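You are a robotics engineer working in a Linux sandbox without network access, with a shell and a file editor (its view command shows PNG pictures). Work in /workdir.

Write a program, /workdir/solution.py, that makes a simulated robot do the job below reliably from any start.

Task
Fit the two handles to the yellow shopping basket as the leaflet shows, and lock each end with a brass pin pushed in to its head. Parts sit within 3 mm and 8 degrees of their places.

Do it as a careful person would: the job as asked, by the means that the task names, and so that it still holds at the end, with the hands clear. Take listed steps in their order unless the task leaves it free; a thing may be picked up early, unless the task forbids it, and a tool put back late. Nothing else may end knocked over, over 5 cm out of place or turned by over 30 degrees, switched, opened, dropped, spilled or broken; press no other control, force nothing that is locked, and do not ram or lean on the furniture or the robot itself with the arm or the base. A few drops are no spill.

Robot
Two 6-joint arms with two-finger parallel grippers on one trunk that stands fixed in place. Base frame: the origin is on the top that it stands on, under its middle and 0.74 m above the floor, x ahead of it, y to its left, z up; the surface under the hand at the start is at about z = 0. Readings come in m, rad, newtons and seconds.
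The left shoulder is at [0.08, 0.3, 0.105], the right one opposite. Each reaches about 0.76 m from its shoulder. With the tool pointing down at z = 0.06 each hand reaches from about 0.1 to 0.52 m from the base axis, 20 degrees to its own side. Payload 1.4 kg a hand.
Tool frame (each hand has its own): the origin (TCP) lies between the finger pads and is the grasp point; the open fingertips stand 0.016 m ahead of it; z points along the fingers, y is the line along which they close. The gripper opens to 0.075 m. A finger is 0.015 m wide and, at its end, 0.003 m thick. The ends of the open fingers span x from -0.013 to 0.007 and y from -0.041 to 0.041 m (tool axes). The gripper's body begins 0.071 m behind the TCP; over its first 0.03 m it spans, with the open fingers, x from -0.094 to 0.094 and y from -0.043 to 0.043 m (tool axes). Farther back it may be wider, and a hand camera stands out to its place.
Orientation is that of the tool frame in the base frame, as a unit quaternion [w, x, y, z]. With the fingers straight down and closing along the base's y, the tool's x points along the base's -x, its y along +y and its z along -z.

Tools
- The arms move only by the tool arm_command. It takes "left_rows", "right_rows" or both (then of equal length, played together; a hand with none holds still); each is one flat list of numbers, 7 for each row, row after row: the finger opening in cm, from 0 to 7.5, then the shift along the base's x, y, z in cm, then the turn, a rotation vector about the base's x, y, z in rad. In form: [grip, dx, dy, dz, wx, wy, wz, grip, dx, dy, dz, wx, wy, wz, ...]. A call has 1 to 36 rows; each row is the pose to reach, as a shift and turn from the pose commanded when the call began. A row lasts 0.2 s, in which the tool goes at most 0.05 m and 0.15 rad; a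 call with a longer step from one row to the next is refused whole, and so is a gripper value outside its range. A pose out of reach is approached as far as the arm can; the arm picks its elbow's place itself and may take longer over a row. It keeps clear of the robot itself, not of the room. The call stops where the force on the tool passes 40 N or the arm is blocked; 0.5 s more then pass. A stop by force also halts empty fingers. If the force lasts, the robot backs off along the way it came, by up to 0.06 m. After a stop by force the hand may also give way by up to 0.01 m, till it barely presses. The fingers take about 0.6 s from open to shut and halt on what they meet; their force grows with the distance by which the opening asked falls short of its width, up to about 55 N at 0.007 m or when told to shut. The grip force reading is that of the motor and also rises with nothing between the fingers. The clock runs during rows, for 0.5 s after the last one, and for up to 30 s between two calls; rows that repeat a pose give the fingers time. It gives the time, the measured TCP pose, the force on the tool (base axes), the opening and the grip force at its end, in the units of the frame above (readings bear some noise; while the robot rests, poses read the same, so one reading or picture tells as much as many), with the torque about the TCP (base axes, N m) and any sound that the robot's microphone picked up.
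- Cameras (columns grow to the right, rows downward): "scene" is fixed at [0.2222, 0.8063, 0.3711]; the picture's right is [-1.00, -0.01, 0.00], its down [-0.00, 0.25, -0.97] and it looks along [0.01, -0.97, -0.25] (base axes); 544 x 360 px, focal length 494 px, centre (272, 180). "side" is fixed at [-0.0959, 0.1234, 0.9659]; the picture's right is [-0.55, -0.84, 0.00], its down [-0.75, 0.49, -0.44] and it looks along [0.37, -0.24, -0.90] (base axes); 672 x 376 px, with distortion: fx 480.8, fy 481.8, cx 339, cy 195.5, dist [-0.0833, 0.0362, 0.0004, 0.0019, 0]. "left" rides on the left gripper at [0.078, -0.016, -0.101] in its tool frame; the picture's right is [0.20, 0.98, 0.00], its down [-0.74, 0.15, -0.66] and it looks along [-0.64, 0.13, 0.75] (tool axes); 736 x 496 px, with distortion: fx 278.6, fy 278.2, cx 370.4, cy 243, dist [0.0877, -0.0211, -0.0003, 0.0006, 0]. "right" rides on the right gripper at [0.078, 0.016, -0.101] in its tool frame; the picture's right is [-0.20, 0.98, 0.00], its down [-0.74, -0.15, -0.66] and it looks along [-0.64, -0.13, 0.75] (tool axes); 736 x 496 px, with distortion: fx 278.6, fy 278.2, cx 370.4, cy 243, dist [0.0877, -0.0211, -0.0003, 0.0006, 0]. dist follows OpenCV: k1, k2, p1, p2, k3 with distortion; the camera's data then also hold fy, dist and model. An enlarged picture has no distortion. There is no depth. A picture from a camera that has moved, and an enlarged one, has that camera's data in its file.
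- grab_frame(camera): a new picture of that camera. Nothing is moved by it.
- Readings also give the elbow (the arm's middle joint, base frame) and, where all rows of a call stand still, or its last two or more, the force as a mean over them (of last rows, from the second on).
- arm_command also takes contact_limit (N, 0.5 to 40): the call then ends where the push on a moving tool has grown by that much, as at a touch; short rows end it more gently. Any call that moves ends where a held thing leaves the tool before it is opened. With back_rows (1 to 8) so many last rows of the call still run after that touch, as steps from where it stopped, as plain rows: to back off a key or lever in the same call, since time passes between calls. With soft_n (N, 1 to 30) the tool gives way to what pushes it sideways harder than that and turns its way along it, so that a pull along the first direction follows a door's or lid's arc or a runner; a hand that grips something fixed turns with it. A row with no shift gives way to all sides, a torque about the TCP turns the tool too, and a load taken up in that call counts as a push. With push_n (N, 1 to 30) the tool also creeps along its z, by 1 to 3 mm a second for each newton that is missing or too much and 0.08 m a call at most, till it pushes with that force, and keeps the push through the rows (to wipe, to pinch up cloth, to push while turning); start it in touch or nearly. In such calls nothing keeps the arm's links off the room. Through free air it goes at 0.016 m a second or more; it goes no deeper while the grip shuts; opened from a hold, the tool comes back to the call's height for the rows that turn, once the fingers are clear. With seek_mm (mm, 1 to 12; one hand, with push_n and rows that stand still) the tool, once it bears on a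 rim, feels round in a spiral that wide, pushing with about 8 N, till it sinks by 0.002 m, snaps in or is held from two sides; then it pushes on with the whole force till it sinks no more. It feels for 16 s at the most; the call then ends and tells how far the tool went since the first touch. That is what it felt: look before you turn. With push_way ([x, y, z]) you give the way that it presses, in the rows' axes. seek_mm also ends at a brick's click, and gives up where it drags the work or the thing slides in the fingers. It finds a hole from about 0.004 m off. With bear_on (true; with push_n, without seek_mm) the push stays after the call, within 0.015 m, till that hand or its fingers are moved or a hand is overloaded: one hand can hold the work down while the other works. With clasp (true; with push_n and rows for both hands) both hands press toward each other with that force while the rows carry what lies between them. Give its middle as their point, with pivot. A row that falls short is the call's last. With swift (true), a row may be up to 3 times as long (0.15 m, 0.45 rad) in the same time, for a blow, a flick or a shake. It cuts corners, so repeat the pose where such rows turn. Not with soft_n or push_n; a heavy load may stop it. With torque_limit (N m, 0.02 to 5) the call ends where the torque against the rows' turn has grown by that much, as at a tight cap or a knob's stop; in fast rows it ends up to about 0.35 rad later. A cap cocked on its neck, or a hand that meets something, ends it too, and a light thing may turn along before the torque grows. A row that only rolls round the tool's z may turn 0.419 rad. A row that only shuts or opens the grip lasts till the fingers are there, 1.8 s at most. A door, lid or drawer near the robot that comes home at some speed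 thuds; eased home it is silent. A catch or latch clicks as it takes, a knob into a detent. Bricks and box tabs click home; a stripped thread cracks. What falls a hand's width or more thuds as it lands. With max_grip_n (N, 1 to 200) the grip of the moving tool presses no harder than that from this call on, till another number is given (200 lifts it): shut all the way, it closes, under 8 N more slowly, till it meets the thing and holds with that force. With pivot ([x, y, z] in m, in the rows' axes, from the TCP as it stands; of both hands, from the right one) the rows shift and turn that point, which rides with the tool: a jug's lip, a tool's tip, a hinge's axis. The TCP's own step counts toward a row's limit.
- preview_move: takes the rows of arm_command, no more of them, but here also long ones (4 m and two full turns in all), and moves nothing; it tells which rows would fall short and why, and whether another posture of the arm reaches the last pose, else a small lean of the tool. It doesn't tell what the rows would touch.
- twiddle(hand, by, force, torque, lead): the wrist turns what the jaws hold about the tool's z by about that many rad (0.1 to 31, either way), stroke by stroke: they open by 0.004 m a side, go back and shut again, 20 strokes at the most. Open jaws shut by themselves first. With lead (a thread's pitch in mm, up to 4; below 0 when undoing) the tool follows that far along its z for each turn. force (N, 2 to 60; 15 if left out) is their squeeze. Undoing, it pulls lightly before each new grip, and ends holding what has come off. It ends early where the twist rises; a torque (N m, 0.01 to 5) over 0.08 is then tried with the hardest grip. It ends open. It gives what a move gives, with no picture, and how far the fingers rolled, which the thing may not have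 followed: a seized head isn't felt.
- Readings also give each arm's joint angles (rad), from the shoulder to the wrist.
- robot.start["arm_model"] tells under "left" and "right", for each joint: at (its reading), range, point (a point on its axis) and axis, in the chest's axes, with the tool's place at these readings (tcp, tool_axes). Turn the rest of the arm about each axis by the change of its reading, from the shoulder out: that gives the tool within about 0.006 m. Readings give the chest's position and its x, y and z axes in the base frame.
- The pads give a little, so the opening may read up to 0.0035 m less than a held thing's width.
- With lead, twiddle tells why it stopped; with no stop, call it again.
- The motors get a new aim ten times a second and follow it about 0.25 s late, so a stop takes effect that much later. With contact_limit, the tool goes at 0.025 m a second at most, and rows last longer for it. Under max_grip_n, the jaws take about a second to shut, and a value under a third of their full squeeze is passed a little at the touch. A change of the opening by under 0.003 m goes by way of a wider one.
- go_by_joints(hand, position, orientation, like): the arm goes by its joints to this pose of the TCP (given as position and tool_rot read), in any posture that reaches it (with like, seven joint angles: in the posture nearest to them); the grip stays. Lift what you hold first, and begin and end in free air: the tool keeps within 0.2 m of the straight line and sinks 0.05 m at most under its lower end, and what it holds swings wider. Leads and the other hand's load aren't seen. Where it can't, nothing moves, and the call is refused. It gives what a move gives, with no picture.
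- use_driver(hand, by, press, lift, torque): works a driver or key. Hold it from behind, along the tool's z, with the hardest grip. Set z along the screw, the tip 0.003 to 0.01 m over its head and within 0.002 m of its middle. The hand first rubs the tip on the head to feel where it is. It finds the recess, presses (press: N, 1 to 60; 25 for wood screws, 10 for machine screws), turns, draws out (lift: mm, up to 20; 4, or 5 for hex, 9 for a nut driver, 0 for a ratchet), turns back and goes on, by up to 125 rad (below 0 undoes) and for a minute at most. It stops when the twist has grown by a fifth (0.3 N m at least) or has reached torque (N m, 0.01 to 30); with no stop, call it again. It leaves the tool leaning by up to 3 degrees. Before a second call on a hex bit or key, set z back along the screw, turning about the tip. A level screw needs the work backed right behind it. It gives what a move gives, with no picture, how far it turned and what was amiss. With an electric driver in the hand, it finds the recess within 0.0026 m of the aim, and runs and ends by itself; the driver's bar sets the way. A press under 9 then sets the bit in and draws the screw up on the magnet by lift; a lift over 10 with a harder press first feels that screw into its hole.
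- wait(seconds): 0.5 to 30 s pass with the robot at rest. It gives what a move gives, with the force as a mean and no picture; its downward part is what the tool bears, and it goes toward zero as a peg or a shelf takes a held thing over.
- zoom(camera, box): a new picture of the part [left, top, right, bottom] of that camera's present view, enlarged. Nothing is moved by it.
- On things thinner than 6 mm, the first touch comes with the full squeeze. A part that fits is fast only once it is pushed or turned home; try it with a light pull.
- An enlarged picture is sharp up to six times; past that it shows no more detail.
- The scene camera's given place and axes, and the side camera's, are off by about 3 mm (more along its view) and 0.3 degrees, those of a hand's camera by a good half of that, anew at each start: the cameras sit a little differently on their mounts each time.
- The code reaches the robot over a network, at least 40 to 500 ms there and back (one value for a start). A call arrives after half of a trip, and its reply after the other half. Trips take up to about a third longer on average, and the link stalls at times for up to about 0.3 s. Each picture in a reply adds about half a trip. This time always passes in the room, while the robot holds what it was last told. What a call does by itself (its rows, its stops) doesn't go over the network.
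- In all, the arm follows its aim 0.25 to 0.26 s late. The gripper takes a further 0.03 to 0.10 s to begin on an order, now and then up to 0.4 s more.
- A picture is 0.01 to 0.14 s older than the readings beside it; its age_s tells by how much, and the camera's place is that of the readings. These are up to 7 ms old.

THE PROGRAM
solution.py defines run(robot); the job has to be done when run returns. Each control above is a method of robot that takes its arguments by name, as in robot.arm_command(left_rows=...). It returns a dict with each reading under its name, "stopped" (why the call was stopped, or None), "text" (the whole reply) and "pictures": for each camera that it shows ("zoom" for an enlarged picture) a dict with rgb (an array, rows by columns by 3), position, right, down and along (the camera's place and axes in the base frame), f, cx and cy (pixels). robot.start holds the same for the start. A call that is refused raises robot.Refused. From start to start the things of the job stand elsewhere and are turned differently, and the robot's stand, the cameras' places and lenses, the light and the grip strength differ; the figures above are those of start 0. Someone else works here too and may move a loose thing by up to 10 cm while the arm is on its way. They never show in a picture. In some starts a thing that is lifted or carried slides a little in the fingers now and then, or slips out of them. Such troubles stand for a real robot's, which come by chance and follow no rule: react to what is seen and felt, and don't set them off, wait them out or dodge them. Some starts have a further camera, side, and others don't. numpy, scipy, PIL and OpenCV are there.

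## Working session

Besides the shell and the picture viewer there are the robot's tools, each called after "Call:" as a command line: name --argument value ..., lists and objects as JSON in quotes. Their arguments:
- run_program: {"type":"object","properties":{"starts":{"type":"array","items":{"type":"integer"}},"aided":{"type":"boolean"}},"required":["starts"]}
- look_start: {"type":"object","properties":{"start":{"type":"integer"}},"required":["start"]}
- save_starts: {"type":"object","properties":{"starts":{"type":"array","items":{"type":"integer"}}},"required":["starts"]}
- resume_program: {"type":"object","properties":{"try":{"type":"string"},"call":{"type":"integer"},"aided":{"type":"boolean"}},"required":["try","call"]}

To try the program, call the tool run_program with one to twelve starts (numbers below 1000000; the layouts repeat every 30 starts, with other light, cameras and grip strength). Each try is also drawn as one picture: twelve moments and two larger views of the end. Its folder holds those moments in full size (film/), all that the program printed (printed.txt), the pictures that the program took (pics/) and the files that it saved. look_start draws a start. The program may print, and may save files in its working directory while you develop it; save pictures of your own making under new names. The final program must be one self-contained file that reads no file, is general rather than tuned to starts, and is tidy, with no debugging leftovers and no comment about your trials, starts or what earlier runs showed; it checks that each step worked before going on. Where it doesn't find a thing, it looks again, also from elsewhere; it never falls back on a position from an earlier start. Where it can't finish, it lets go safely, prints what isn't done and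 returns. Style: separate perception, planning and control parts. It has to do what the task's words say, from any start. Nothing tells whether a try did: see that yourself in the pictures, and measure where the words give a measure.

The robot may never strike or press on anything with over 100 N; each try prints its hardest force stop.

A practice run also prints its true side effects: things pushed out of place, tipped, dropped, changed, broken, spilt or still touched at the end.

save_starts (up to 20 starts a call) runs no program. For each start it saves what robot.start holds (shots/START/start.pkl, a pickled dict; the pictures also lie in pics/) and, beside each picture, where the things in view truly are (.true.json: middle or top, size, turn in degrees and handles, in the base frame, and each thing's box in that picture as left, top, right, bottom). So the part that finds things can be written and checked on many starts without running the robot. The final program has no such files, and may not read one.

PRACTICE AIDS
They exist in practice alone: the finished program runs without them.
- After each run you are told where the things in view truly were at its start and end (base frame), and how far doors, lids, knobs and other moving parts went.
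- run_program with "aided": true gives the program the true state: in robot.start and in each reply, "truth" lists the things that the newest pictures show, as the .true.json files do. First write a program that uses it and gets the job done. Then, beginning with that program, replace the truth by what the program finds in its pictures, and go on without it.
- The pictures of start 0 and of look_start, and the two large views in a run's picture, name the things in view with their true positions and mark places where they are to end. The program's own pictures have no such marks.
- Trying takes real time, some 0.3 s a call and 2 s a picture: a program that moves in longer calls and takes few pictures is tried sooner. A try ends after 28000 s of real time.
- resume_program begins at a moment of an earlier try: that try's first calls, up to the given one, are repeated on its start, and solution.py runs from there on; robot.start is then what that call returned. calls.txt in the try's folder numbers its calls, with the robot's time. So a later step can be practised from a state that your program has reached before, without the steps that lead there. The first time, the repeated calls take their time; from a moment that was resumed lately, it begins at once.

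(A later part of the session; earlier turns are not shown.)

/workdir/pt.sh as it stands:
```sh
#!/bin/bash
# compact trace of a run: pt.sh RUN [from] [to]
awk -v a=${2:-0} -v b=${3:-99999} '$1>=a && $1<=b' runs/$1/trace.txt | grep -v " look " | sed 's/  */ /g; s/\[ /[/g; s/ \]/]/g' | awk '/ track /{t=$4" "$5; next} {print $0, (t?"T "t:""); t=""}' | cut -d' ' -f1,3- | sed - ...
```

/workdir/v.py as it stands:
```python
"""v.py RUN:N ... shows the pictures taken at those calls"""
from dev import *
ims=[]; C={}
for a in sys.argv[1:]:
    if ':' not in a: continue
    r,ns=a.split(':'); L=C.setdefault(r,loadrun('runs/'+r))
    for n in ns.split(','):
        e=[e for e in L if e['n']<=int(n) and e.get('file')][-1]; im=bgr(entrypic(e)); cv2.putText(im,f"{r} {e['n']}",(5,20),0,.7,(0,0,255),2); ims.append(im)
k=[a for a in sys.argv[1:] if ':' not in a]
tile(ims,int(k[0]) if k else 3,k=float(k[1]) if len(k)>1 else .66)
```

```bash
cd /workdir && cat src/75_lookout.py src/55_calibration.py src/56_views.py
```

```text
# =============================================================================
# Control: both arms, and looking about
# =============================================================================

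class Station:
    """Both arms and what is known of the table."""

    def __init__(self, robot):
        self.rng = np.random.default_rng(0)
        self.calibration = Calibration()
        self.arms = {side: Arm(robot, name, self.calibration) for name, side in SIDES.items()}
        self.scene = Scene()
        self.daring = 0.0

    def planner(self):
        return Planner(self.scene, {side: self.calibration.offsets(side) for side in self.arms}, self.rng, self.daring)

    def other(self, arm):
        return self.arms[-arm.side]

    def space(self, arm):
        return arm.space(self.scene.obstacles() + self.other(arm).boxes())

    # ---- free moves

    def path(self, arm, joints):
        """A free way to the posture, or None. What the hand carries passes over the basket only if it has to."""
        space = self.space(arm)
        choices = [(space, 0.018), (space, 0.009)]
        if len(arm.load) and self.scene.basket is not None:
            choices.insert(0, (replace(space, barred=[basket_mouth(self.scene.basket)]), 0.018))
        paths = (space.path(arm.joints, joints, margin, self.rng) for space, margin in choices)
        return next(filter(None, paths), None)

    def move(self, arm, joints):
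        path = self.path(arm, joints) if joint_room(joints) > -0.1 else None
        if path is None:
            raise Stuck(f"no free way for the {arm.name} arm")
        arm.travel(path)

    def move_to(self, arm, tool):
        self.move(arm, joints_for(arm.side, tool))

    def rest(self, arm):
        if np.abs(arm.joints - rest_joints(arm.side)).max() > 0.1:
            self.move(arm, rest_joints(arm.side))

    def bring_out(self, side):
        """The arm on that side, with the other one out of its way."""
        self.rest(self.arms[-side])
        return self.arms[side]

    def go_to_view(self, arm, views, scores):
        """Brings the camera to the best place that it can get to, and gives that place's index or None."""
        for index in views.ranked(scores, self.space(arm), arm.joints)[:4]:
            path = self.path(arm, views.joints[index])
            if path is not None:
                arm.travel(path, strict=False)
                return index
        return None

    # ---- looking

    def picture(self, arm):
        picture = arm.picture()
        picture.cover([box.corners() for box in self.other(arm).body() + arm.body()[:2]], 0.02)
        return picture

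    def look(self, arm, touched=False):
        """A picture, and the basket as seen in it or None. It learns from the basket, which may have been touched.

        A sight that is at odds with what is known is repeated before it is believed.
        """
        for repeated in (False, True):
            picture, before = self.picture(arm), self.scene.basket
            fit = locate_basket(picture.without(self.scene.on_basket()), before)
            if not is_basket(fit):
                trace('no basket', '%.2f' % fit.likeness, fit.edges)
                return picture, None
            seen = inverse(picture.camera) @ fit.frame
            for moved in (True,) if touched or before is None else (False, True) if repeated else (False,):
                if self.calibration.sight(arm.side, arm.angles, arm.given_mount, seen, fit.information, moved):
                    if not moved:
                        self.scene.drift(self.calibration.basket @ inverse(before))
                    self.scene.basket, picture.camera = self.calibration.basket, arm.camera
                    trace('look', arm.name, '%.2f' % fit.likeness, fit.edges, 'chi %.1f' % self.calibration.surprise, self.scene.basket)
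                    return picture, picture.camera @ seen
                trace('ODD', arm.name, '%.2f' % fit.likeness, fit.edges, 'chi %.1f' % self.calibration.surprise, fit.frame)
            arm.pause()
        return picture, None if before is None else fit.frame

    def look_at_basket(self, arm, touched=False):
        for _ in range(2):
            picture, basket = self.look(arm, touched)
            if basket is not None:
                return picture, basket
        raise Stuck("the basket is not in sight")

    def sight_pin(self, arm, picture, place):
        """The pin that lies at about that place, or None."""
        zoom = arm.zoom(picture, place + 0.028 * CUBE).among(self.scene.basket_parts())
        fit = fit_pin(zoom, place)
        trace('pin', '%.2f' % fit.likeness, fit.edges, fit.frame)
        return fit.frame if is_pin(fit) else None

    def watch(self, arms, eyes, points, worth):
        """Brings a hand's camera to one of the eyes, with the points and the basket in sight. Gives that arm.

        Worth rates viewpoints apart from that.
        """
        for arm in arms:
            views = Viewpoints(arm.side, arm.mount, arm.lens, aimed_postures(arm.side, arm.mount, eyes, points.mean(0), self.rng))
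            if len(views.joints):
                idle = self.other(arm).body()
                shown = views.sees(points, [basket_hull(self.scene.basket), *self.scene.on_basket_except(points), *idle]).mean(1)
                scores = ramp(shown, 0.5, 1) * ramp(views.sees_basket(self.scene.basket, idle), 0.3, 0.9) * worth(views)
                if self.go_to_view(arm, views, scores) is not None:
                    return arm
        raise Stuck("no place to look from")

    def watch_handle(self, arms, handle):
        angles = np.linspace(0, np.pi, 7)
        points = carry(handle, np.r_[np.c_[np.cos(angles), 0 * angles, np.sin(angles)] * SOCKET_X + ARCH_Z * EZ,
                                     [(SOCKET_X, 0, 0.045), (-SOCKET_X, 0, 0.045)]])
        alike = self.scene.on_basket_except(points) + [box for other in self.scene.handles for box in handle_boxes(other)]

        def worth(views):
            sight = views.eyes - points.mean(0)
            facing = np.abs(unit(sight) @ handle[:3, 1]) / length(sight)
            return facing * views.apart_from(alike, points) ** 3 * (0.5 + views.apart_from(list(map(holder_box, self.scene.holders)), points))

        return self.watch(arms, handle_eyes(handle, self.rng), points, worth)

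    def sight_handle(self, arm, picture, guess, spread=UPRIGHT):
        """The handle that is at about that pose, or None."""
        picture = picture.among(basket_boxes(self.scene.basket) + list(map(holder_box, self.scene.holders)))
        zoom = arm.zoom(picture, carry(guess, CUBE * (0.065, 0.005, 0.065) + 0.06 * EZ))
        fit = fit_handle([zoom.without([box_between(self.scene.basket, *ends) for ends in socket_boxes()], 0.005)], guess, spread)
        trace('handle', '%.2f' % fit.likeness, fit.edges, inverse(guess) @ fit.frame)
        return fit.frame if fit.likeness > 0.45 and fit.edges >= 25 else None

    def height_of_handle(self, arm, face):
        """How far the handle on that side is above its seat, at its higher end; None if there is none."""
        picture, basket = self.look_at_basket(arm)
        for height in (0, HANDLE_HOVER / 2):
            handle = self.sight_handle(arm, picture, shifted(seat(basket, face), height * EZ))
            if handle is not None:
                return carry(inverse(seat(basket, face)) @ handle, LEG_ENDS)[:, 2].max()
        return None

    def check_handle(self, arms, face):
        return self.height_of_handle(self.watch_handle(arms, seat(self.scene.basket, face)), face)

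    def check_pin(self, arms, socket):
        """How far the pin in that socket stands out of its home; None if there is none."""
        home = hole(self.scene.basket, *socket)
        points = carry(home, CUBE * (8 * MM, 4 * MM, 0) + (-2 * MM, 0, HEAD_RADIUS))
        below = replace(self.scene, fitted=[], pinned=[])

        def worth(views):
            return (0.3 + bare_behind(views.eyes[:, None], points, below, [])) / length(views.eyes - home[:3, 3])

        arm = self.watch(arms, around(self.rng, home, (-0.045, -0.09, 0.1), (0.03, 0.09, 0.2)), points, worth)
        picture, basket = self.look_at_basket(arm)
        home = hole(basket, *socket)
        zoom = arm.zoom(picture, carry(home, 0.02 * CUBE)).among([box for face in self.scene.fitted for box in handle_boxes(seat(basket, face))])
        fit = fit_head(zoom, home)
        trace('head', '%.2f' % fit.likeness, fit.edges, inverse(home) @ fit.frame, 'eye', carry(inverse(home), picture.eye), truths('brass pin'))
        return -(inverse(home) @ fit.frame)[0, 3] if fit.likeness > 0.45 and fit.edges >= 16 else None

    def sight_held_pin(self, arm, near):
        """Looks at the pin in the fingers against the bare table, near that posture. Gives its pose in the camera's axes."""
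        blend = self.rng.choice([0, 0, 0.5, 1], (1500, 1))
        joints = near + blend * (arm.joints - near) + self.rng.random((1500, 1)) * self.rng.normal(size=(1500, 6)) * (0.3, 0.3, 0.3, 0.4, 0.4, 0.8)
        views = Viewpoints(arm.side, arm.mount, arm.lens, joints[joint_room(joints) > 0.12])
        around_pin = carry(arm.held.frame, CUBE * (0.022, 0.012, 0.006) + 8 * MM * EX)
        points = placed(tool_frame(arm.side, views.joints), np.c_[around_pin, np.zeros(8)])[..., :3]
        bare = bare_behind(views.eyes[:, None], points, self.scene, self.other(arm).body())
        beside = basket_mouth(self.scene.basket).distance(points.mean(1)) > 0.025
        if self.go_to_view(arm, views, bare ** 8 * beside / (0.03 + views.travel(near))) is None:
            raise Stuck("no place to look at the pin")
        picture = arm.picture()
        zoom = arm.zoom(picture, carry(arm.tool, around_pin))
        fit = fit_held_pin(zoom, arm.tool @ arm.held.frame, arm.tool)
        trace('held', '%.2f' % fit.likeness, fit.edges, inverse(arm.tool @ arm.held.frame) @ fit.frame)
        if fit.likeness < 0.7:
            raise Stuck("the pin does not show between the fingers")
        arm.held.frame = inverse(arm.tool) @ fit.frame
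        return inverse(zoom.camera) @ fit.frame

    # ---- the survey

    def survey_views(self, arm):
        return Viewpoints(arm.side, arm.mount, arm.lens, survey_postures(arm.side, arm.mount, self.rng))

    def get_bearings(self):
        """Finds the basket and looks at it with each hand at several rolls, which tells the arms' errors."""
        for arm in self.arms.values():
            arm.travel([arm.joints, arm.joints - (0, 0.25, 0, 0, 0, 0), rest_joints(arm.side)], strict=False)
        middle = np.array(list(itertools.product(np.linspace(0.1, 0.45, 6), np.linspace(-0.22, 0.22, 7), (0.05,))))
        for arm in self.arms.values():
            views, sights = self.survey_views(arm), 0
            untried = np.ones(len(views.joints))
            for roll in (-1.5, 0, 1.5, -0.8, 0.8, -1.5, 0):
                points = middle if self.scene.basket is None else basket_hull(self.scene.basket).corners()
                share = views.sees(points, self.other(arm).boxes()).mean(1)
                near = np.minimum(1, 0.36 / length(views.eyes - points.mean(0)))
                rolled = np.exp(-(views.joints[:, 5] - roll * arm.side) ** 2)
                index = self.go_to_view(arm, views, untried * share ** 3 * near * rolled)
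                if index is not None:
                    untried[views.travel(views.joints[index]) < 0.08] = 0
                    sights += self.look(arm)[1] is not None
                if sights == 3:
                    break
            self.rest(arm)
        if self.scene.basket is None:
            raise Stuck("the basket was not found")

    def survey(self):
        """Looks over the whole table and finds all that stands or lies on it."""
        self.scene = Scene(self.scene.basket, fitted=self.scene.fitted, pinned=self.scene.pinned)
        cells = table_grid(0.025).reshape(-1, 3)
        cells = cells[in_work_area(cells) & np.all([box.distance(cells) > 0.005 for box in ROBOT_BOXES], 0)]
        wanted, tried = np.ones(len(cells)), []
        for arm in self.arms.values():
            views = self.survey_views(arm)
            sight = views.eyes[:, None] - cells
            worth = views.sees(cells, [basket_hull(self.scene.basket), *self.other(arm).body()[2:5]])
            worth = worth * ramp(sight[..., 2] / length(sight), 0.45, 0.8) * ramp(cells[:, 1] * arm.side, -0.15, 0)
            for _ in range(7):
                scores = worth @ wanted
                enough = scores.max() < (14 if len(self.scene.pins) + len(self.scene.pinned) >= 4 else 3)
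                index = None if enough else self.go_to_view(arm, views, scores)
                if index is None:
                    break
                picture = self.look(arm)[0].without([basket_hull(self.scene.basket), *self.scene.basket_parts()])
                wanted *= 1 - 0.75 * worth[index] * picture.sees(cells)
                worth[views.travel(views.joints[index]) < 0.05] = 0
                self.scene.pictures.append(picture)
                self.add_pins(arm, picture, tried)
            self.rest(arm)
        take_stock(self.scene)

    def add_pins(self, arm, picture, tried):
        """Looks closer at each new brass spot, but twice at most at one that is no pin."""
        for place in brass_spots(picture):
            known = any(length(place - pin[:3, 3]) < 0.02 for pin in self.scene.pins)
            if not known and sum(length(place - other) < 0.02 for other in tried) < 2:
                tried.append(place)
                pin = self.sight_pin(arm, picture, place)
                if pin is not None and all(length(pin[:3, 3] - other[:3, 3]) > 0.012 for other in self.scene.pins):
                    self.scene.pins.append(lying(pin))


# =============================================================================
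# Perception: where the hands truly are
# =============================================================================

class Calibration:
    """A Kalman filter over both arms' errors and the basket's place, fed by sights of the basket.

    Per arm: joint offsets, passing joint errors (play and sag), the foot's tilt and the camera's seat.
    """

    OFFSET, PASSING, FOOT, SEAT, SIZE = slice(0, 6), slice(6, 12), slice(12, 15), slice(15, 21), 21
    PASSING_SPREAD = np.radians([0.18, 0.15, 0.15, 0.25, 0.2, 0.2])
    SPREAD = np.r_[np.radians([1.2, 0.8, 0.8, 1.2, 2.0, 2.0]), PASSING_SPREAD, np.radians([0.3, 0.3, 0.01]),
                   np.full(3, 1.3 * MM), np.radians([0.15, 0.15, 0.15])]
    BASKET = slice(2 * SIZE, 2 * SIZE + 3)

    def __init__(self):
        self.state = np.zeros(2 * self.SIZE + 3)
        self.covariance = np.diag(np.r_[self.SPREAD, self.SPREAD, np.ones(3)] ** 2)

    def _of(self, side):
        return slice(0, self.SIZE) if side > 0 else slice(self.SIZE, 2 * self.SIZE)

    def _foot(self, side, errors):
        return pose(arm_base(side), turn(errors[self.FOOT])) @ pose(-arm_base(side))

    def true_tool(self, side, joints, state=None):
        errors = (self.state if state is None else state)[self._of(side)]
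        return self._foot(side, errors) @ tool_frame(side, joints + errors[self.OFFSET] + errors[self.PASSING])

    def read_tools(self, side, tools):
        """The poses to command so that the tool truly comes to these."""
        errors = self.state[self._of(side)]
        joints = joints_for(side, inverse(self._foot(side, errors)) @ tools)
        return tool_frame(side, joints - errors[self.OFFSET] - errors[self.PASSING])

    def offsets(self, side):
        return self.state[self._of(side)][self.OFFSET].copy()

    def seat(self, side, state=None):
        return nudge((self.state if state is None else state)[self._of(side)][self.SEAT])

    @property
    def basket(self):
        return upright(*self.state[self.BASKET])

    def moved(self, side, travel):
        """Passing errors fade as the joints travel."""
        keep = np.exp(-np.minimum(np.abs(travel) / 0.01, 0.3) - np.abs(travel).sum() / 1.5)
        index = np.arange(len(self.state))[self._of(side)][self.PASSING]
        self.state[index] *= keep
        self.covariance[index] *= keep[:, None]
        self.covariance[:, index] *= keep
        self.covariance[index, index] += (1 - keep ** 2) * self.PASSING_SPREAD ** 2

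    def sight(self, side, joints, mount, seen, information, moved):
        """Learns from the standing basket's pose in the camera's axes. Tells whether it agreed with what was known.

        If the basket may have been moved, its old place is forgotten.
        """
        def miss(state):
            camera = self.true_tool(side, joints, state) @ mount @ self.seat(side, state)
            return six(inverse(camera @ seen) @ upright(*state[self.BASKET]))

        prior, covariance = self.state.copy(), self.covariance.copy()
        if moved:
            basket = self.true_tool(side, joints) @ mount @ self.seat(side) @ seen
            prior[self.BASKET] = (*basket[:2, 3], yaw_of(basket))
            covariance[self.BASKET] = covariance[:, self.BASKET] = 0
            covariance[self.BASKET, self.BASKET] = np.diag([0.05, 0.05, 0.3]) ** 2
        noise = 3 * np.linalg.inv(information) + np.diag(np.r_[np.full(3, 0.15 * MM), np.full(3, 0.001)] ** 2)
        used = np.r_[np.arange(len(prior))[self._of(side)], np.arange(len(prior))[self.BASKET]]
        state, slopes = prior, np.zeros((6, len(prior)))
        for _ in range(2):
            here = miss(state)
            for index in used:
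                slopes[:, index] = (miss(state + 1e-5 * (np.arange(len(state)) == index)) - here) / 1e-5
            surprise = slopes @ (state - prior) - here
            weight = np.linalg.inv(slopes @ covariance @ slopes.T + noise)
            gain = covariance @ slopes.T @ weight
            state = prior + gain @ surprise
        self.surprise = surprise @ weight @ surprise
        if self.surprise > (80 if moved else 40):
            return False
        covariance -= gain @ slopes @ covariance
        self.state, self.covariance = state, (covariance + covariance.T) / 2
        return True


# =============================================================================
# Planning: where to look from
# =============================================================================

def survey_postures(side, mount, rng):
    """Postures from which the hand's camera looks down at the table."""
    joints = rng.uniform((-1.7, -1.0, 0.9, 0.0, -0.9, -1.9), (0.7, 0.5, 2.4, 1.42, 0.9, 1.9), (30000, 6)) * (side, 1, 1, 1, 1, 1)
    tools = tool_frame(side, joints)
    cameras = tools @ mount
    ahead = cameras[:, :3, :3] @ unit(np.array([0, -0.35, 1]))
    aim = cameras[:, :3, 3] + ahead * (cameras[:, 2, 3:] - 0.05) / np.maximum(-ahead[:, 2:], 1e-3)
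    joints = joints[in_work_area(aim) & (tools[:, 2, 3] > 0.15) & (cameras[:, 2, 3] > 0.17)][:2500]
    return joints[Space(side, [], OPEN).room(joints) > 0.025]


def aimed_postures(side, mount, eyes, target, rng):
    """Postures with the camera at one of the eyes and the target somewhere in its picture, above the fingers."""
    along = unit(target - eyes)
    right = unit(np.cross(along, rng.normal(size=eyes.shape)))
    aside = Rotation.from_rotvec(rng.uniform((-0.5, -0.5, 0), (-0.1, 0.5, 0), eyes.shape)).as_matrix()
    cameras = np.tile(np.eye(4), (len(eyes), 1, 1))
    cameras[:, :3, :3], cameras[:, :3, 3] = np.stack([right, np.cross(along, right), along], -1) @ aside, eyes
    joints = joints_for(side, cameras @ inverse(mount))
    return joints[joint_room(joints) > 0.12]


class Viewpoints:
    """Postures of one arm, from which to choose a place for its camera."""

    def __init__(self, side, mount, lens, joints):
        self.joints, self.cameras, self.lens = joints, tool_frame(side, joints) @ mount, lens
        self.eyes = self.cameras[:, :3, 3]

    def sees(self, points, hiding):
        """For each posture and point: whether it shows in the picture, clear of the fingers and the boxes."""
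        parts = []
        for cameras in np.array_split(self.cameras, len(self.cameras) * len(points) // 200000 + 1):
            eyes = cameras[:, None, :3, 3]
            seen = self.lens.shows(self.lens.project((points - eyes) @ cameras[:, :3, :3]))
            rows, columns = np.nonzero(seen)
            for box in hiding:
                seen[rows, columns] &= ~box.hides(eyes[rows, 0], points[columns])
            parts.append(seen)
        return np.concatenate(parts)

    def sees_basket(self, basket, hiding):
        """For each posture, the share of the basket that shows."""
        return self.sees(carry(basket_hull(basket).frame, 0.7 * CUBE * basket_hull(basket).half), hiding).mean(1)

    def apart_from(self, boxes, points):
        """For each posture, the share of the points that have none of the boxes before or behind them."""
        eyes = self.eyes[:, None]
        far = eyes + unit(points - eyes)
        return 1 - np.any([box.hides(eyes, far) for box in boxes] + [np.zeros(far.shape[:2])], 0).mean(1)

    def travel(self, joints):
        return length((self.joints - joints) * JOINT_LEVERS)

    def ranked(self, scores, space, start, margin=0.022):
        """Indices of the free postures that score above zero, best first; near ones are preferred."""
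        order = np.argsort(-scores / (1 + 0.5 * self.travel(start)))[:400]
        order = order[scores[order] > 0]
        return order[space.room(self.joints[order], margin) >= margin]


def around(rng, frame, low, high, count=6000):
    return carry(frame, rng.uniform(low, high, (count, 3)))


def handle_eyes(handle, rng):
    """Places that face a handle's flat side from somewhat above."""
    yaw, rise, distance = rng.uniform((-0.85, 0.1, 0.16), (0.85, 0.95, 0.34), (8000, 3)).T
    yaw += np.pi * rng.integers(2, size=len(yaw))
    offsets = distance[:, None] * np.c_[np.sin(yaw) * np.cos(rise), np.cos(yaw) * np.cos(rise), np.sin(rise)]
    return carry(handle, offsets + ARCH_Z * EZ)


def bare_behind(eyes, points, scene, boxes):
    """For each eye (N, 1, 3), the share of its points behind which only the table top shows."""
    sight = unit(points - eyes)
    ground = eyes + sight * eyes[..., 2:] / np.maximum(-sight[..., 2:], 0.05)
    on_table = (ground[..., 0] > 0) & (ground[..., 0] < 0.6) & (ground[..., 1] < 0.5)
    hidden = [box.hides(eyes, ground) for box in [*scene.obstacles(), basket_hull(scene.basket), *ROBOT_BOXES, *boxes]]
    return (on_table & ~np.any(hidden, 0)).mean(1)
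```

```bash
cd /workdir && ./pt.sh 023_start0 150
```

```text
152 handle 0.85 60 [0. 0.2 -0.4 -0.2 0.1 0.2] 
152 eased -0.0003 [((0, 81, 133), 0), ((0, -81, 133), 0)] 
158 handle 0.95 83 [0.4 0.1 -0.4 -0.3 -0.1 0.] 
158 seated -0.0003 [((0, 81, 133), 0), ((0, -81, 133), 0)] 
158 STEP insert_pin -1.0 room 0.0162 [-3.8 2.3 13.2 170. -0. 0.] penalty 0.0052 
162 pin 0.99 103 [327.1 88.6 8.3 -0.2 0. 160.] 
167 pin 1.00 102 [328.3 86.4 9.6 -0.2 0. 159.7] 
174 down rise 2.6 lag 6.8 [-2.3 -0.7 0.2] [2.9 4.2 3.5] 
181 down rise 2.0 lag 5.3 [0.7 -0.2 0.] [1.3 -0.4 3.4] 
182 gap 0.0095 of 0.0108 
186 held 1.00 56 [5. -0.4 -0.6 0. 1.3 -1.] 
188 no basket 0.00 0 
190 line up [-4.7 -6.8 -0.1] [((-41, -113, 88), 88)] 
195 line up [-0.7 -3.1 1.2] [((-46, -109, 90), 88)] 
200 line up [-0.6 -1.9 -0.9] [((-47, -110, 88), 88)] 
205 line up [-0. -1.8 0.2] [((-48, -108, 89), 88)] 
213 advance 13.6 [-15.2 -1. -0.2 0.6 0.1 0.5] gave 1.2 [-1.3 -2.1 -0.6] [((-49, -104, 88), 88)] 
217 advance 12.2 [-15.1 -0.9 1.5 0.3 0.2 0.4] gave 2.5 [0.8 -2.6 1.2] [((-49, -103, 88), 88)] 
221 advance 12.1 [-14.3 -0.7 -0.4 0.5 0.5 0.8] gave 2.1 [-1. -0.5 -2.6] [((-49, -103, 89), 88)] 
225 advance 11.3 [-13.6 -0.2 2.9 -1.2 -0.7 0.1] gave 3.1 [-0.4 -1.6 3.7] [((-50, -102, 89), 90)] 
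229 advance 10.6 [-11.8 0.1 -1.9 0.9 0.3 0.3] gave 0.9 [-0.1 -0.6 -0.7] [((-49, -100, 89), 89)] 
232 advance 6.8 [-9.8 -0.6 -0.9 1. 0.2 0.8] gave 3.3 [-1.5 -2.1 -2.4] [((-49, -97, 91), 89)] 
236 held 0.15 11 [-0.4 2.1 0. -0. -0.2 0.] 
236 TROUBLE the pin does not show between the fingers 
```

View /workdir/runs/023_start0/film.png

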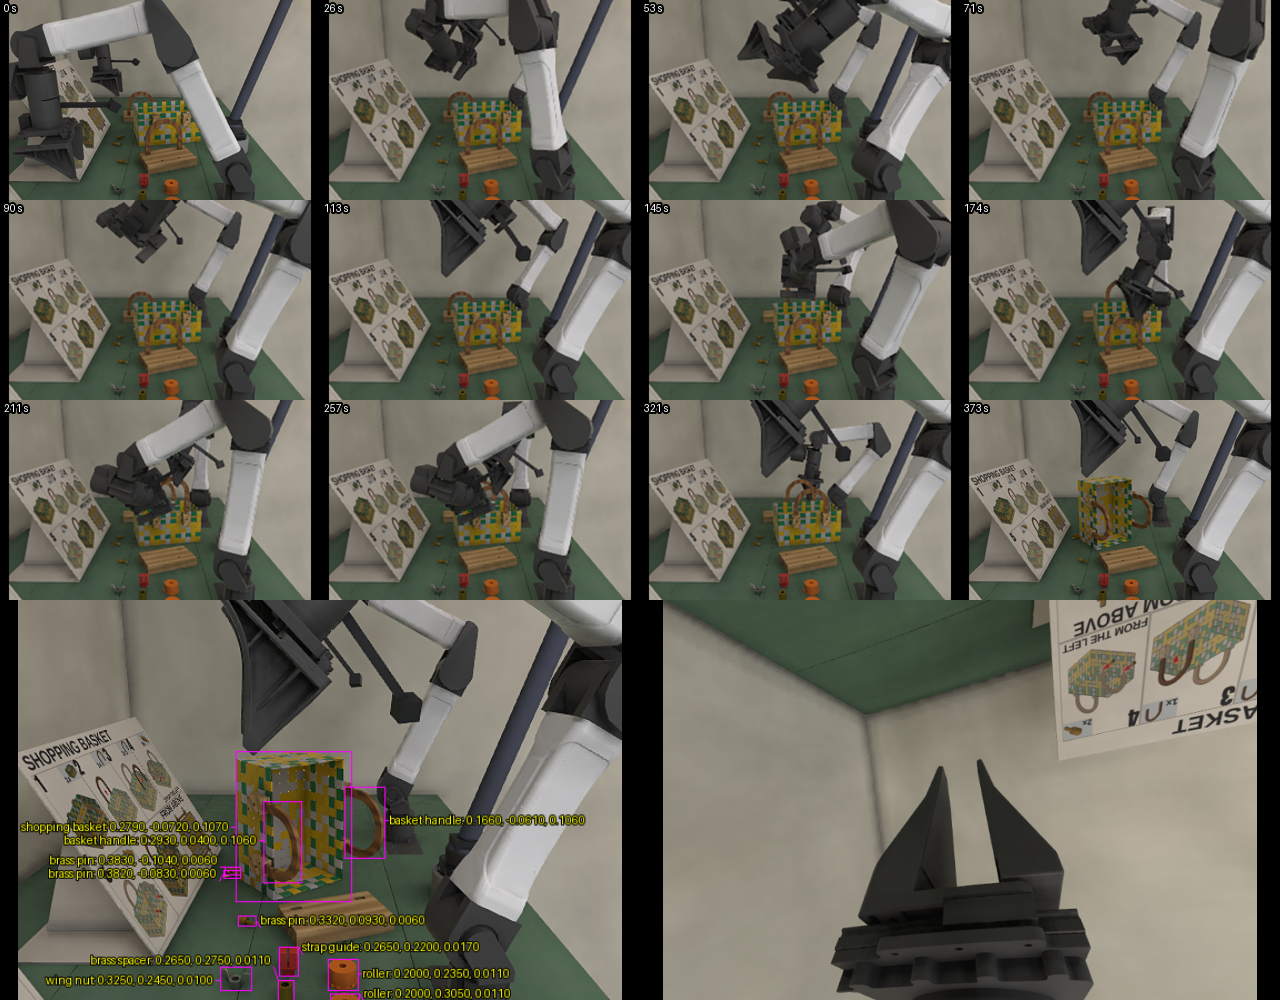

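```bash
cd /workdir && python v.py 023_start0:205,213,225,232,235,236 3 0.7; sed -n '/^2[0-9][0-9] /p' runs/023_start0/trace.txt | cut -c1-200 | tail -32; grep -n "" runs/023_start0/calls.txt | sed -n '228,240p' | cut -c1-260
```

```text
200 323s look right 0.92 30 chi 6.0 [ 193.7 -110.3    0.     0.     0.    11.1]
200 323s line up [-0.6 -1.9 -0.9] [-0.6 -2.  -0.8  0.4  0.3  0.4] [((-47, -110, 88), 88)]
205 327s look right 0.92 31 chi 4.8 [ 193.4 -110.2    0.     0.     0.    11.1]
205 327s line up [-0.  -1.8  0.2] [-0.  -1.9  0.3  0.2  0.3  0.4] [((-48, -108, 89), 88)]
213 333s look right 0.93 34 chi 2.1 [ 191.9 -109.4    0.     0.     0.    11.1]
213 333s advance 13.6 [-15.2  -1.   -0.2   0.6   0.1   0.5] gave 1.2 [-1.3 -2.1 -0.6] [((-49, -104, 88), 88)]
217 336s look right 0.90 38 chi 0.8 [ 191.2 -106.9    0.     0.     0.    11.1]
217 336s advance 12.2 [-15.1  -0.9   1.5   0.3   0.2   0.4] gave 2.5 [ 0.8 -2.6  1.2] [((-49, -103, 88), 88)]
221 339s look right 0.91 38 chi 0.7 [ 191.2 -105.2    0.     0.     0.    10.6]
221 339s advance 12.1 [-14.3  -0.7  -0.4   0.5   0.5   0.8] gave 2.1 [-1.  -0.5 -2.6] [((-49, -103, 89), 88)]
225 341s look right 0.91 38 chi 5.7 [ 192.8 -101.7    0.     0.     0.    10.7]
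225 341s advance 11.3 [-13.6  -0.2   2.9  -1.2  -0.7   0.1] gave 3.1 [-0.4 -1.6  3.7] [((-50, -102, 89), 90)]
229 344s look right 0.91 41 chi 0.4 [ 192.3 -101.4    0.     0.     0.    10.2]
229 344s advance 10.6 [-11.8   0.1  -1.9   0.9   0.3   0.3] gave 0.9 [-0.1 -0.6 -0.7] [((-49, -100, 89), 89)]
232 346s look right 0.91 51 chi 4.6 [190.2 -99.    0.    0.    0.    9.5]
232 346s advance 6.8 [-9.8 -0.6 -0.9  1.   0.2  0.8] gave 3.3 [-1.5 -2.1 -2.4] [((-49, -97, 91), 89)]
236 350s held 0.15 11 [-0.4  2.1  0.  -0.  -0.2  0. ]
236 350s TROUBLE the pin does not show between the fingers
228:228 344.2 s arm_command
229:229 344.3 s grab_frame
230:230 345.5 s arm_command
231:231 346.3 s arm_command
232:232 346.4 s grab_frame
233:233 348.5 s arm_command
234:234 350.1 s arm_command
235:235 350.2 s grab_frame
236:236 350.3 s zoom
237:237 358.5 s arm_command
238:238 360.3 s arm_command
239:239 361.6 s arm_command
240:240 362.8 s arm_command
```

View /workdir/tmp/a.png

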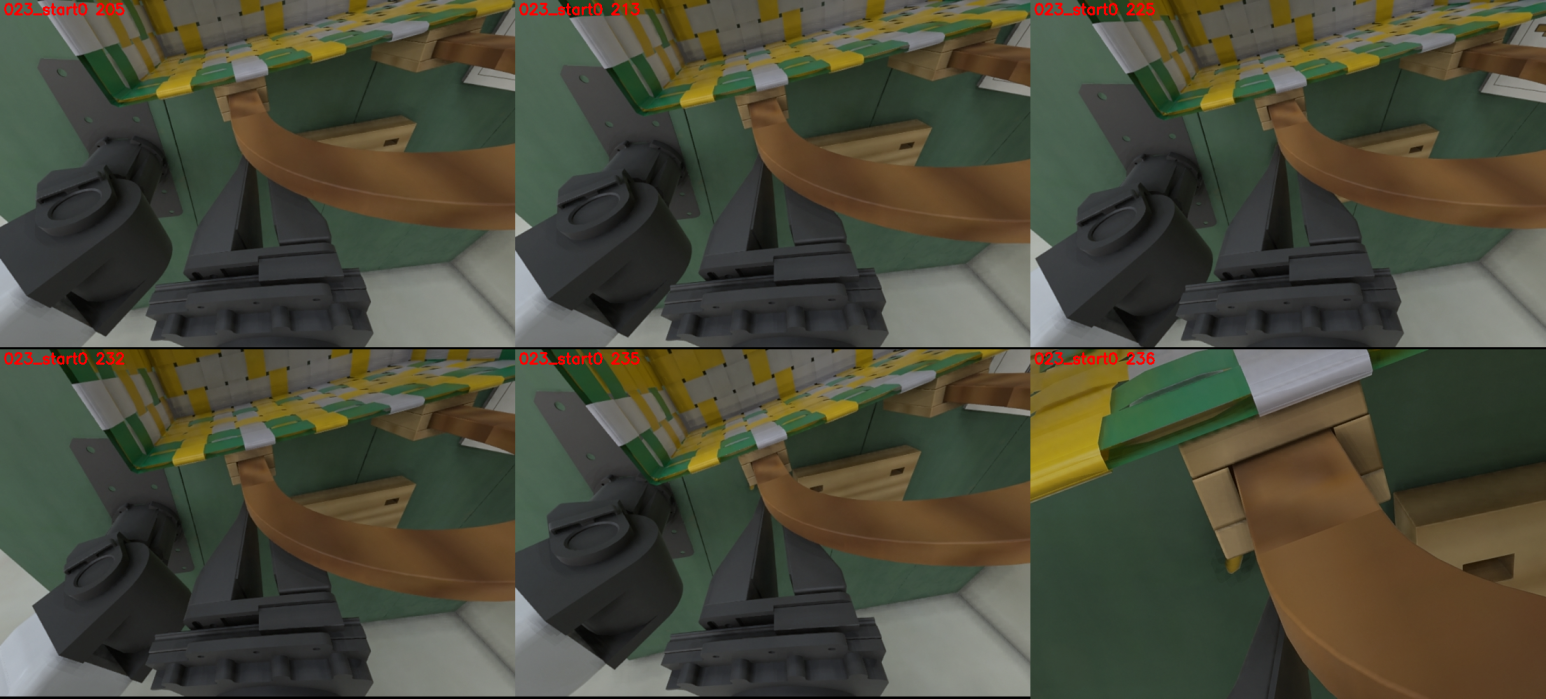

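```bash
cd /workdir && for s in 1 2 3; do echo "== $s"; W=150 ./pt.sh 023_start$s 0 | sed -n '/STEP insert_pin\|STEP shift_pin\|STEP slide/,$p' ; done
```

```text
== 1
157 STEP insert_pin 1.0 room 0.0201 [-3.8 -2.3 13.2 -170. 0. 0.] penalty 0.0052 
162 pin 1.00 104 [164.1 197. 5.6 0. 0.1 -4.9] 
165 pin 0.98 100 [164.5 196.5 5.5 0. 0.1 -4.8] 
171 down rise -0.3 lag 5.5 [0.7 -0.5 -0.1] [-0.7 0.6 4.6] 
172 gap 0.0097 of 0.0108 
176 held 0.98 55 [2.9 0.7 0.2 -0. 0.8 1.] 
180 line up [-1.5 2.4 -3.] [((-51, -109, 84), 91)] 
185 line up [0.6 0. -0.4] [((-51, -107, 88), 91)] 
188 advance 13.6 [-14.3 0.1 0.5 -0.1 0. -0.4] gave 0.8 [0.5 -1.8 0.4] [((-49, -103, 88), 91)] 
191 advance 9.3 [-10.6 -0.2 0.5 -0.3 -0. -0.1] gave 0.9 [2.6 -6.5 1.6] [((-50, -100, 89), 90)] 
194 advance 5.6 [-6.8 -0.6 0.3 -0.5 0.1 -0.1] gave 0.1 [-0.2 -3. 0.5] [((-49, -96, 89), 90)] 
197 advance 1.8 [-1.9 0.1 -0.1 -0.9 0.3 0.1] gave 0.4 [1.8 -4.3 1.6] [((-49, -91, 89), 90)] 
199 advance -1.0 [-0.2 -0.4 -0.2 0.2 -0.3 0.5] gave 2.2 [-0.7 2.4 -0.5] [((-50, -89, 89), 90)] 
204 head 1.00 53 [-0.2 -0.2 -0.4 -0. -0.5 -0.1] eye [-0.017 0.0866 0.1886] [((-50, -89, 89), 93)] 
204 STEP slide_basket 1.0 room -1.0 [-105. 5.6 95.9 116.4 116.4 -20.5] penalty 0.0008 
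208 gap 0.0034 of 0.0035 
212 slid [0.5 -1.3 0. 0. 0. -0.3] 
212 STEP insert_pin -1.0 room 0.0156 [-7.1 2.4 13.5 169.1 1.6 17.8] penalty 0.0028 
216 pin 1.00 104 [384.1 -147.6 6.6 0.2 -0. 166.9] 
221 pin 0.99 101 [384.2 -147.7 6.6 0.2 -0. 166.8] 
230 down rise -1.1 lag 6.2 [0.2 -1. 0.1] [3.9 -0.6 6.2] 
231 gap 0.0095 of 0.0108 
235 held 1.00 65 [-0.9 0.5 -0.4 0. 1.4 0.] 
237 no basket 0.00 0 
239 line up [-5.8 -1.7 1.3] [((-50, -88, 89), 93), ((52, -113, 90), 93)] 
244 line up [0.2 0.2 -1.2] [((-50, -88, 89), 93), ((50, -107, 88), 93)] 
246 line up [0.3 -0.1 0.6] [((-50, -88, 89), 93), ((51, -107, 90), 93)] 
249 advance 13.6 [-14.7 0.5 -0.4 0. -0.4 0.] gave 0.6 [-1.2 0. -1.2] [((-50, -88, 89), 93), ((50, -103, 89), 93)] 
252 advance 9.7 [-11.6 0.2 -0.8 0.2 -0.5 -0.3] gave 1.2 [-5.8 -2.5 -1.3] [((-50, -89, 89), 93), ((49, -100, 88), 93)] 
256 advance 8.6 [-8.4 1.1 0.4 0.2 -0.4 -0.4] gave -0.3 [-0.8 0.1 -0.5] [((-50, -89, 89), 93), ((49, -97, 88), 93)] 
259 advance 3.4 [-3.9 0.3 0.5 -0.1 -0.7 -0.5] gave 0.3 [1. -0.3 0.8] [((-49, -89, 89), 93), ((51, -92, 89), 93)] 
262 advance -1.0 [-1.1 0.8 0.9 -0.1 -0.5 -0.5] gave 2.5 [-2. -1.4 -0.9] [((-51, -88, 89), 93), ((49, -90, 89), 93)] 
267 head 1.00 53 [-1.5 0.7 -0.5 -0. -2.8 -1.4] eye [0.008 0.0002 0.1678] [((-51, -88, 89), 93), ((49, -89, 89), 93)] 
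267 STEP insert_pin -1.0 room 0.0128 [-0.1 2.4 13.6 169. -1.7 -19.3] penalty 0.0028 
270 pin 1.00 100 [171.8 79.9 6.1 -0. 0. 158.8] 
275 pin 1.00 105 [173.1 79.2 6.7 0.3 -0.1 158.6] 
283 down rise 0.0 lag 6.2 [0.4 0.1 -0.1] [-0.4 -0.2 4.7] 
284 gap 0.0094 of 0.0108 
== 2
153 STEP insert_pin 1.0 room 0.0201 [-3.8 0. 10.6 180. -0. 0.] penalty 0.0 
157 pin 1.00 104 [406.8 317. 5.2 0. 0.1 -63.2] 
162 pin 0.99 101 [406.2 316.5 5.4 0. 0.1 -63.2] 
168 down rise 0.2 lag 4.2 [0.6 1.1 0.] [1. 0.6 2.7] 
169 gap 0.0095 of 0.0108 
173 held 1.00 51 [0.5 -0.3 -0.4 0. 1.3 -0.1] 
175 no basket 0.00 0 
177 no basket 0.00 0 
178 no basket 0.00 0 
178 TROUBLE the basket is not in sight 
== 3
164 STEP insert_pin 1.0 room 0.0181 [-12. 2.3 13.2 -3.8 146.5 -12.8] penalty 0.0039 
167 pin 0.99 98 [297.3 169.4 8. -0.3 -0.2 -97.8] 
172 pin 0.99 83 [296.8 171.1 8.5 -0.1 -0.1 -97.6] 
179 down rise -0.9 lag 4.9 [-0.9 0.5 -0.1] [-0.5 0.6 5.1] 
180 gap 0.0094 of 0.0108 
184 held 1.00 21 [1.3 0.2 0.5 0. -0.8 0.5] 
188 line up [-3.5 -0.7 -0.3] [((-51, 112, 89), 90)] 
192 line up [-0.1 -0.6 -0.3] [((-51, 108, 89), 90)] 
196 advance 13.6 [-14.8 -0. -1.3 0.3 0.2 -0.3] gave 0.2 [1.5 -0.3 -0.9] [((-50, 104, 88), 89)] 
199 advance 9.8 [-11.6 0.2 0.5 0.2 0.1 -0.5] gave 1.6 [0.2 2.2 1.1] [((-50, 101, 89), 89)] 
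203 advance 8.6 [-9.1 0.9 0.4 0.6 -0.3 -0.2] gave 0.4 [0.2 0.6 1.3] [((-50, 99, 89), 90)] 
206 advance 4.1 [-5.8 0.8 0.5 0.5 0. 0.5] gave 2.3 [0.5 0. 0.9] [((-50, 95, 89), 90)] 
210 advance 2.8 [-4.9 -1.1 -1.6 0.2 0.1 0.] gave -0.2 [0.8 0.8 -0.3] [((-51, 94, 89), 89)] 
213 advance -0.1 [-0.8 -0.3 -1.5 -0.5 0.3 -0.7] gave -0.0 [0.2 0.6 -1.4] [((-51, 90, 89), 89)] 
218 head 1.00 51 [-2.3 -0.2 -0.2 0. -3.4 0.8] eye [0.0093 0.0009 0.1678] [((-51, 90, 89), 94)] 
218 STEP press_pin 1.0 room 0.015 [-18.6 0. 9.7 175.7 -0. 39.] penalty 0.0 
223 no basket 0.00 0 
224 no basket 0.00 0 
224 TROUBLE the basket is not in sight 
```

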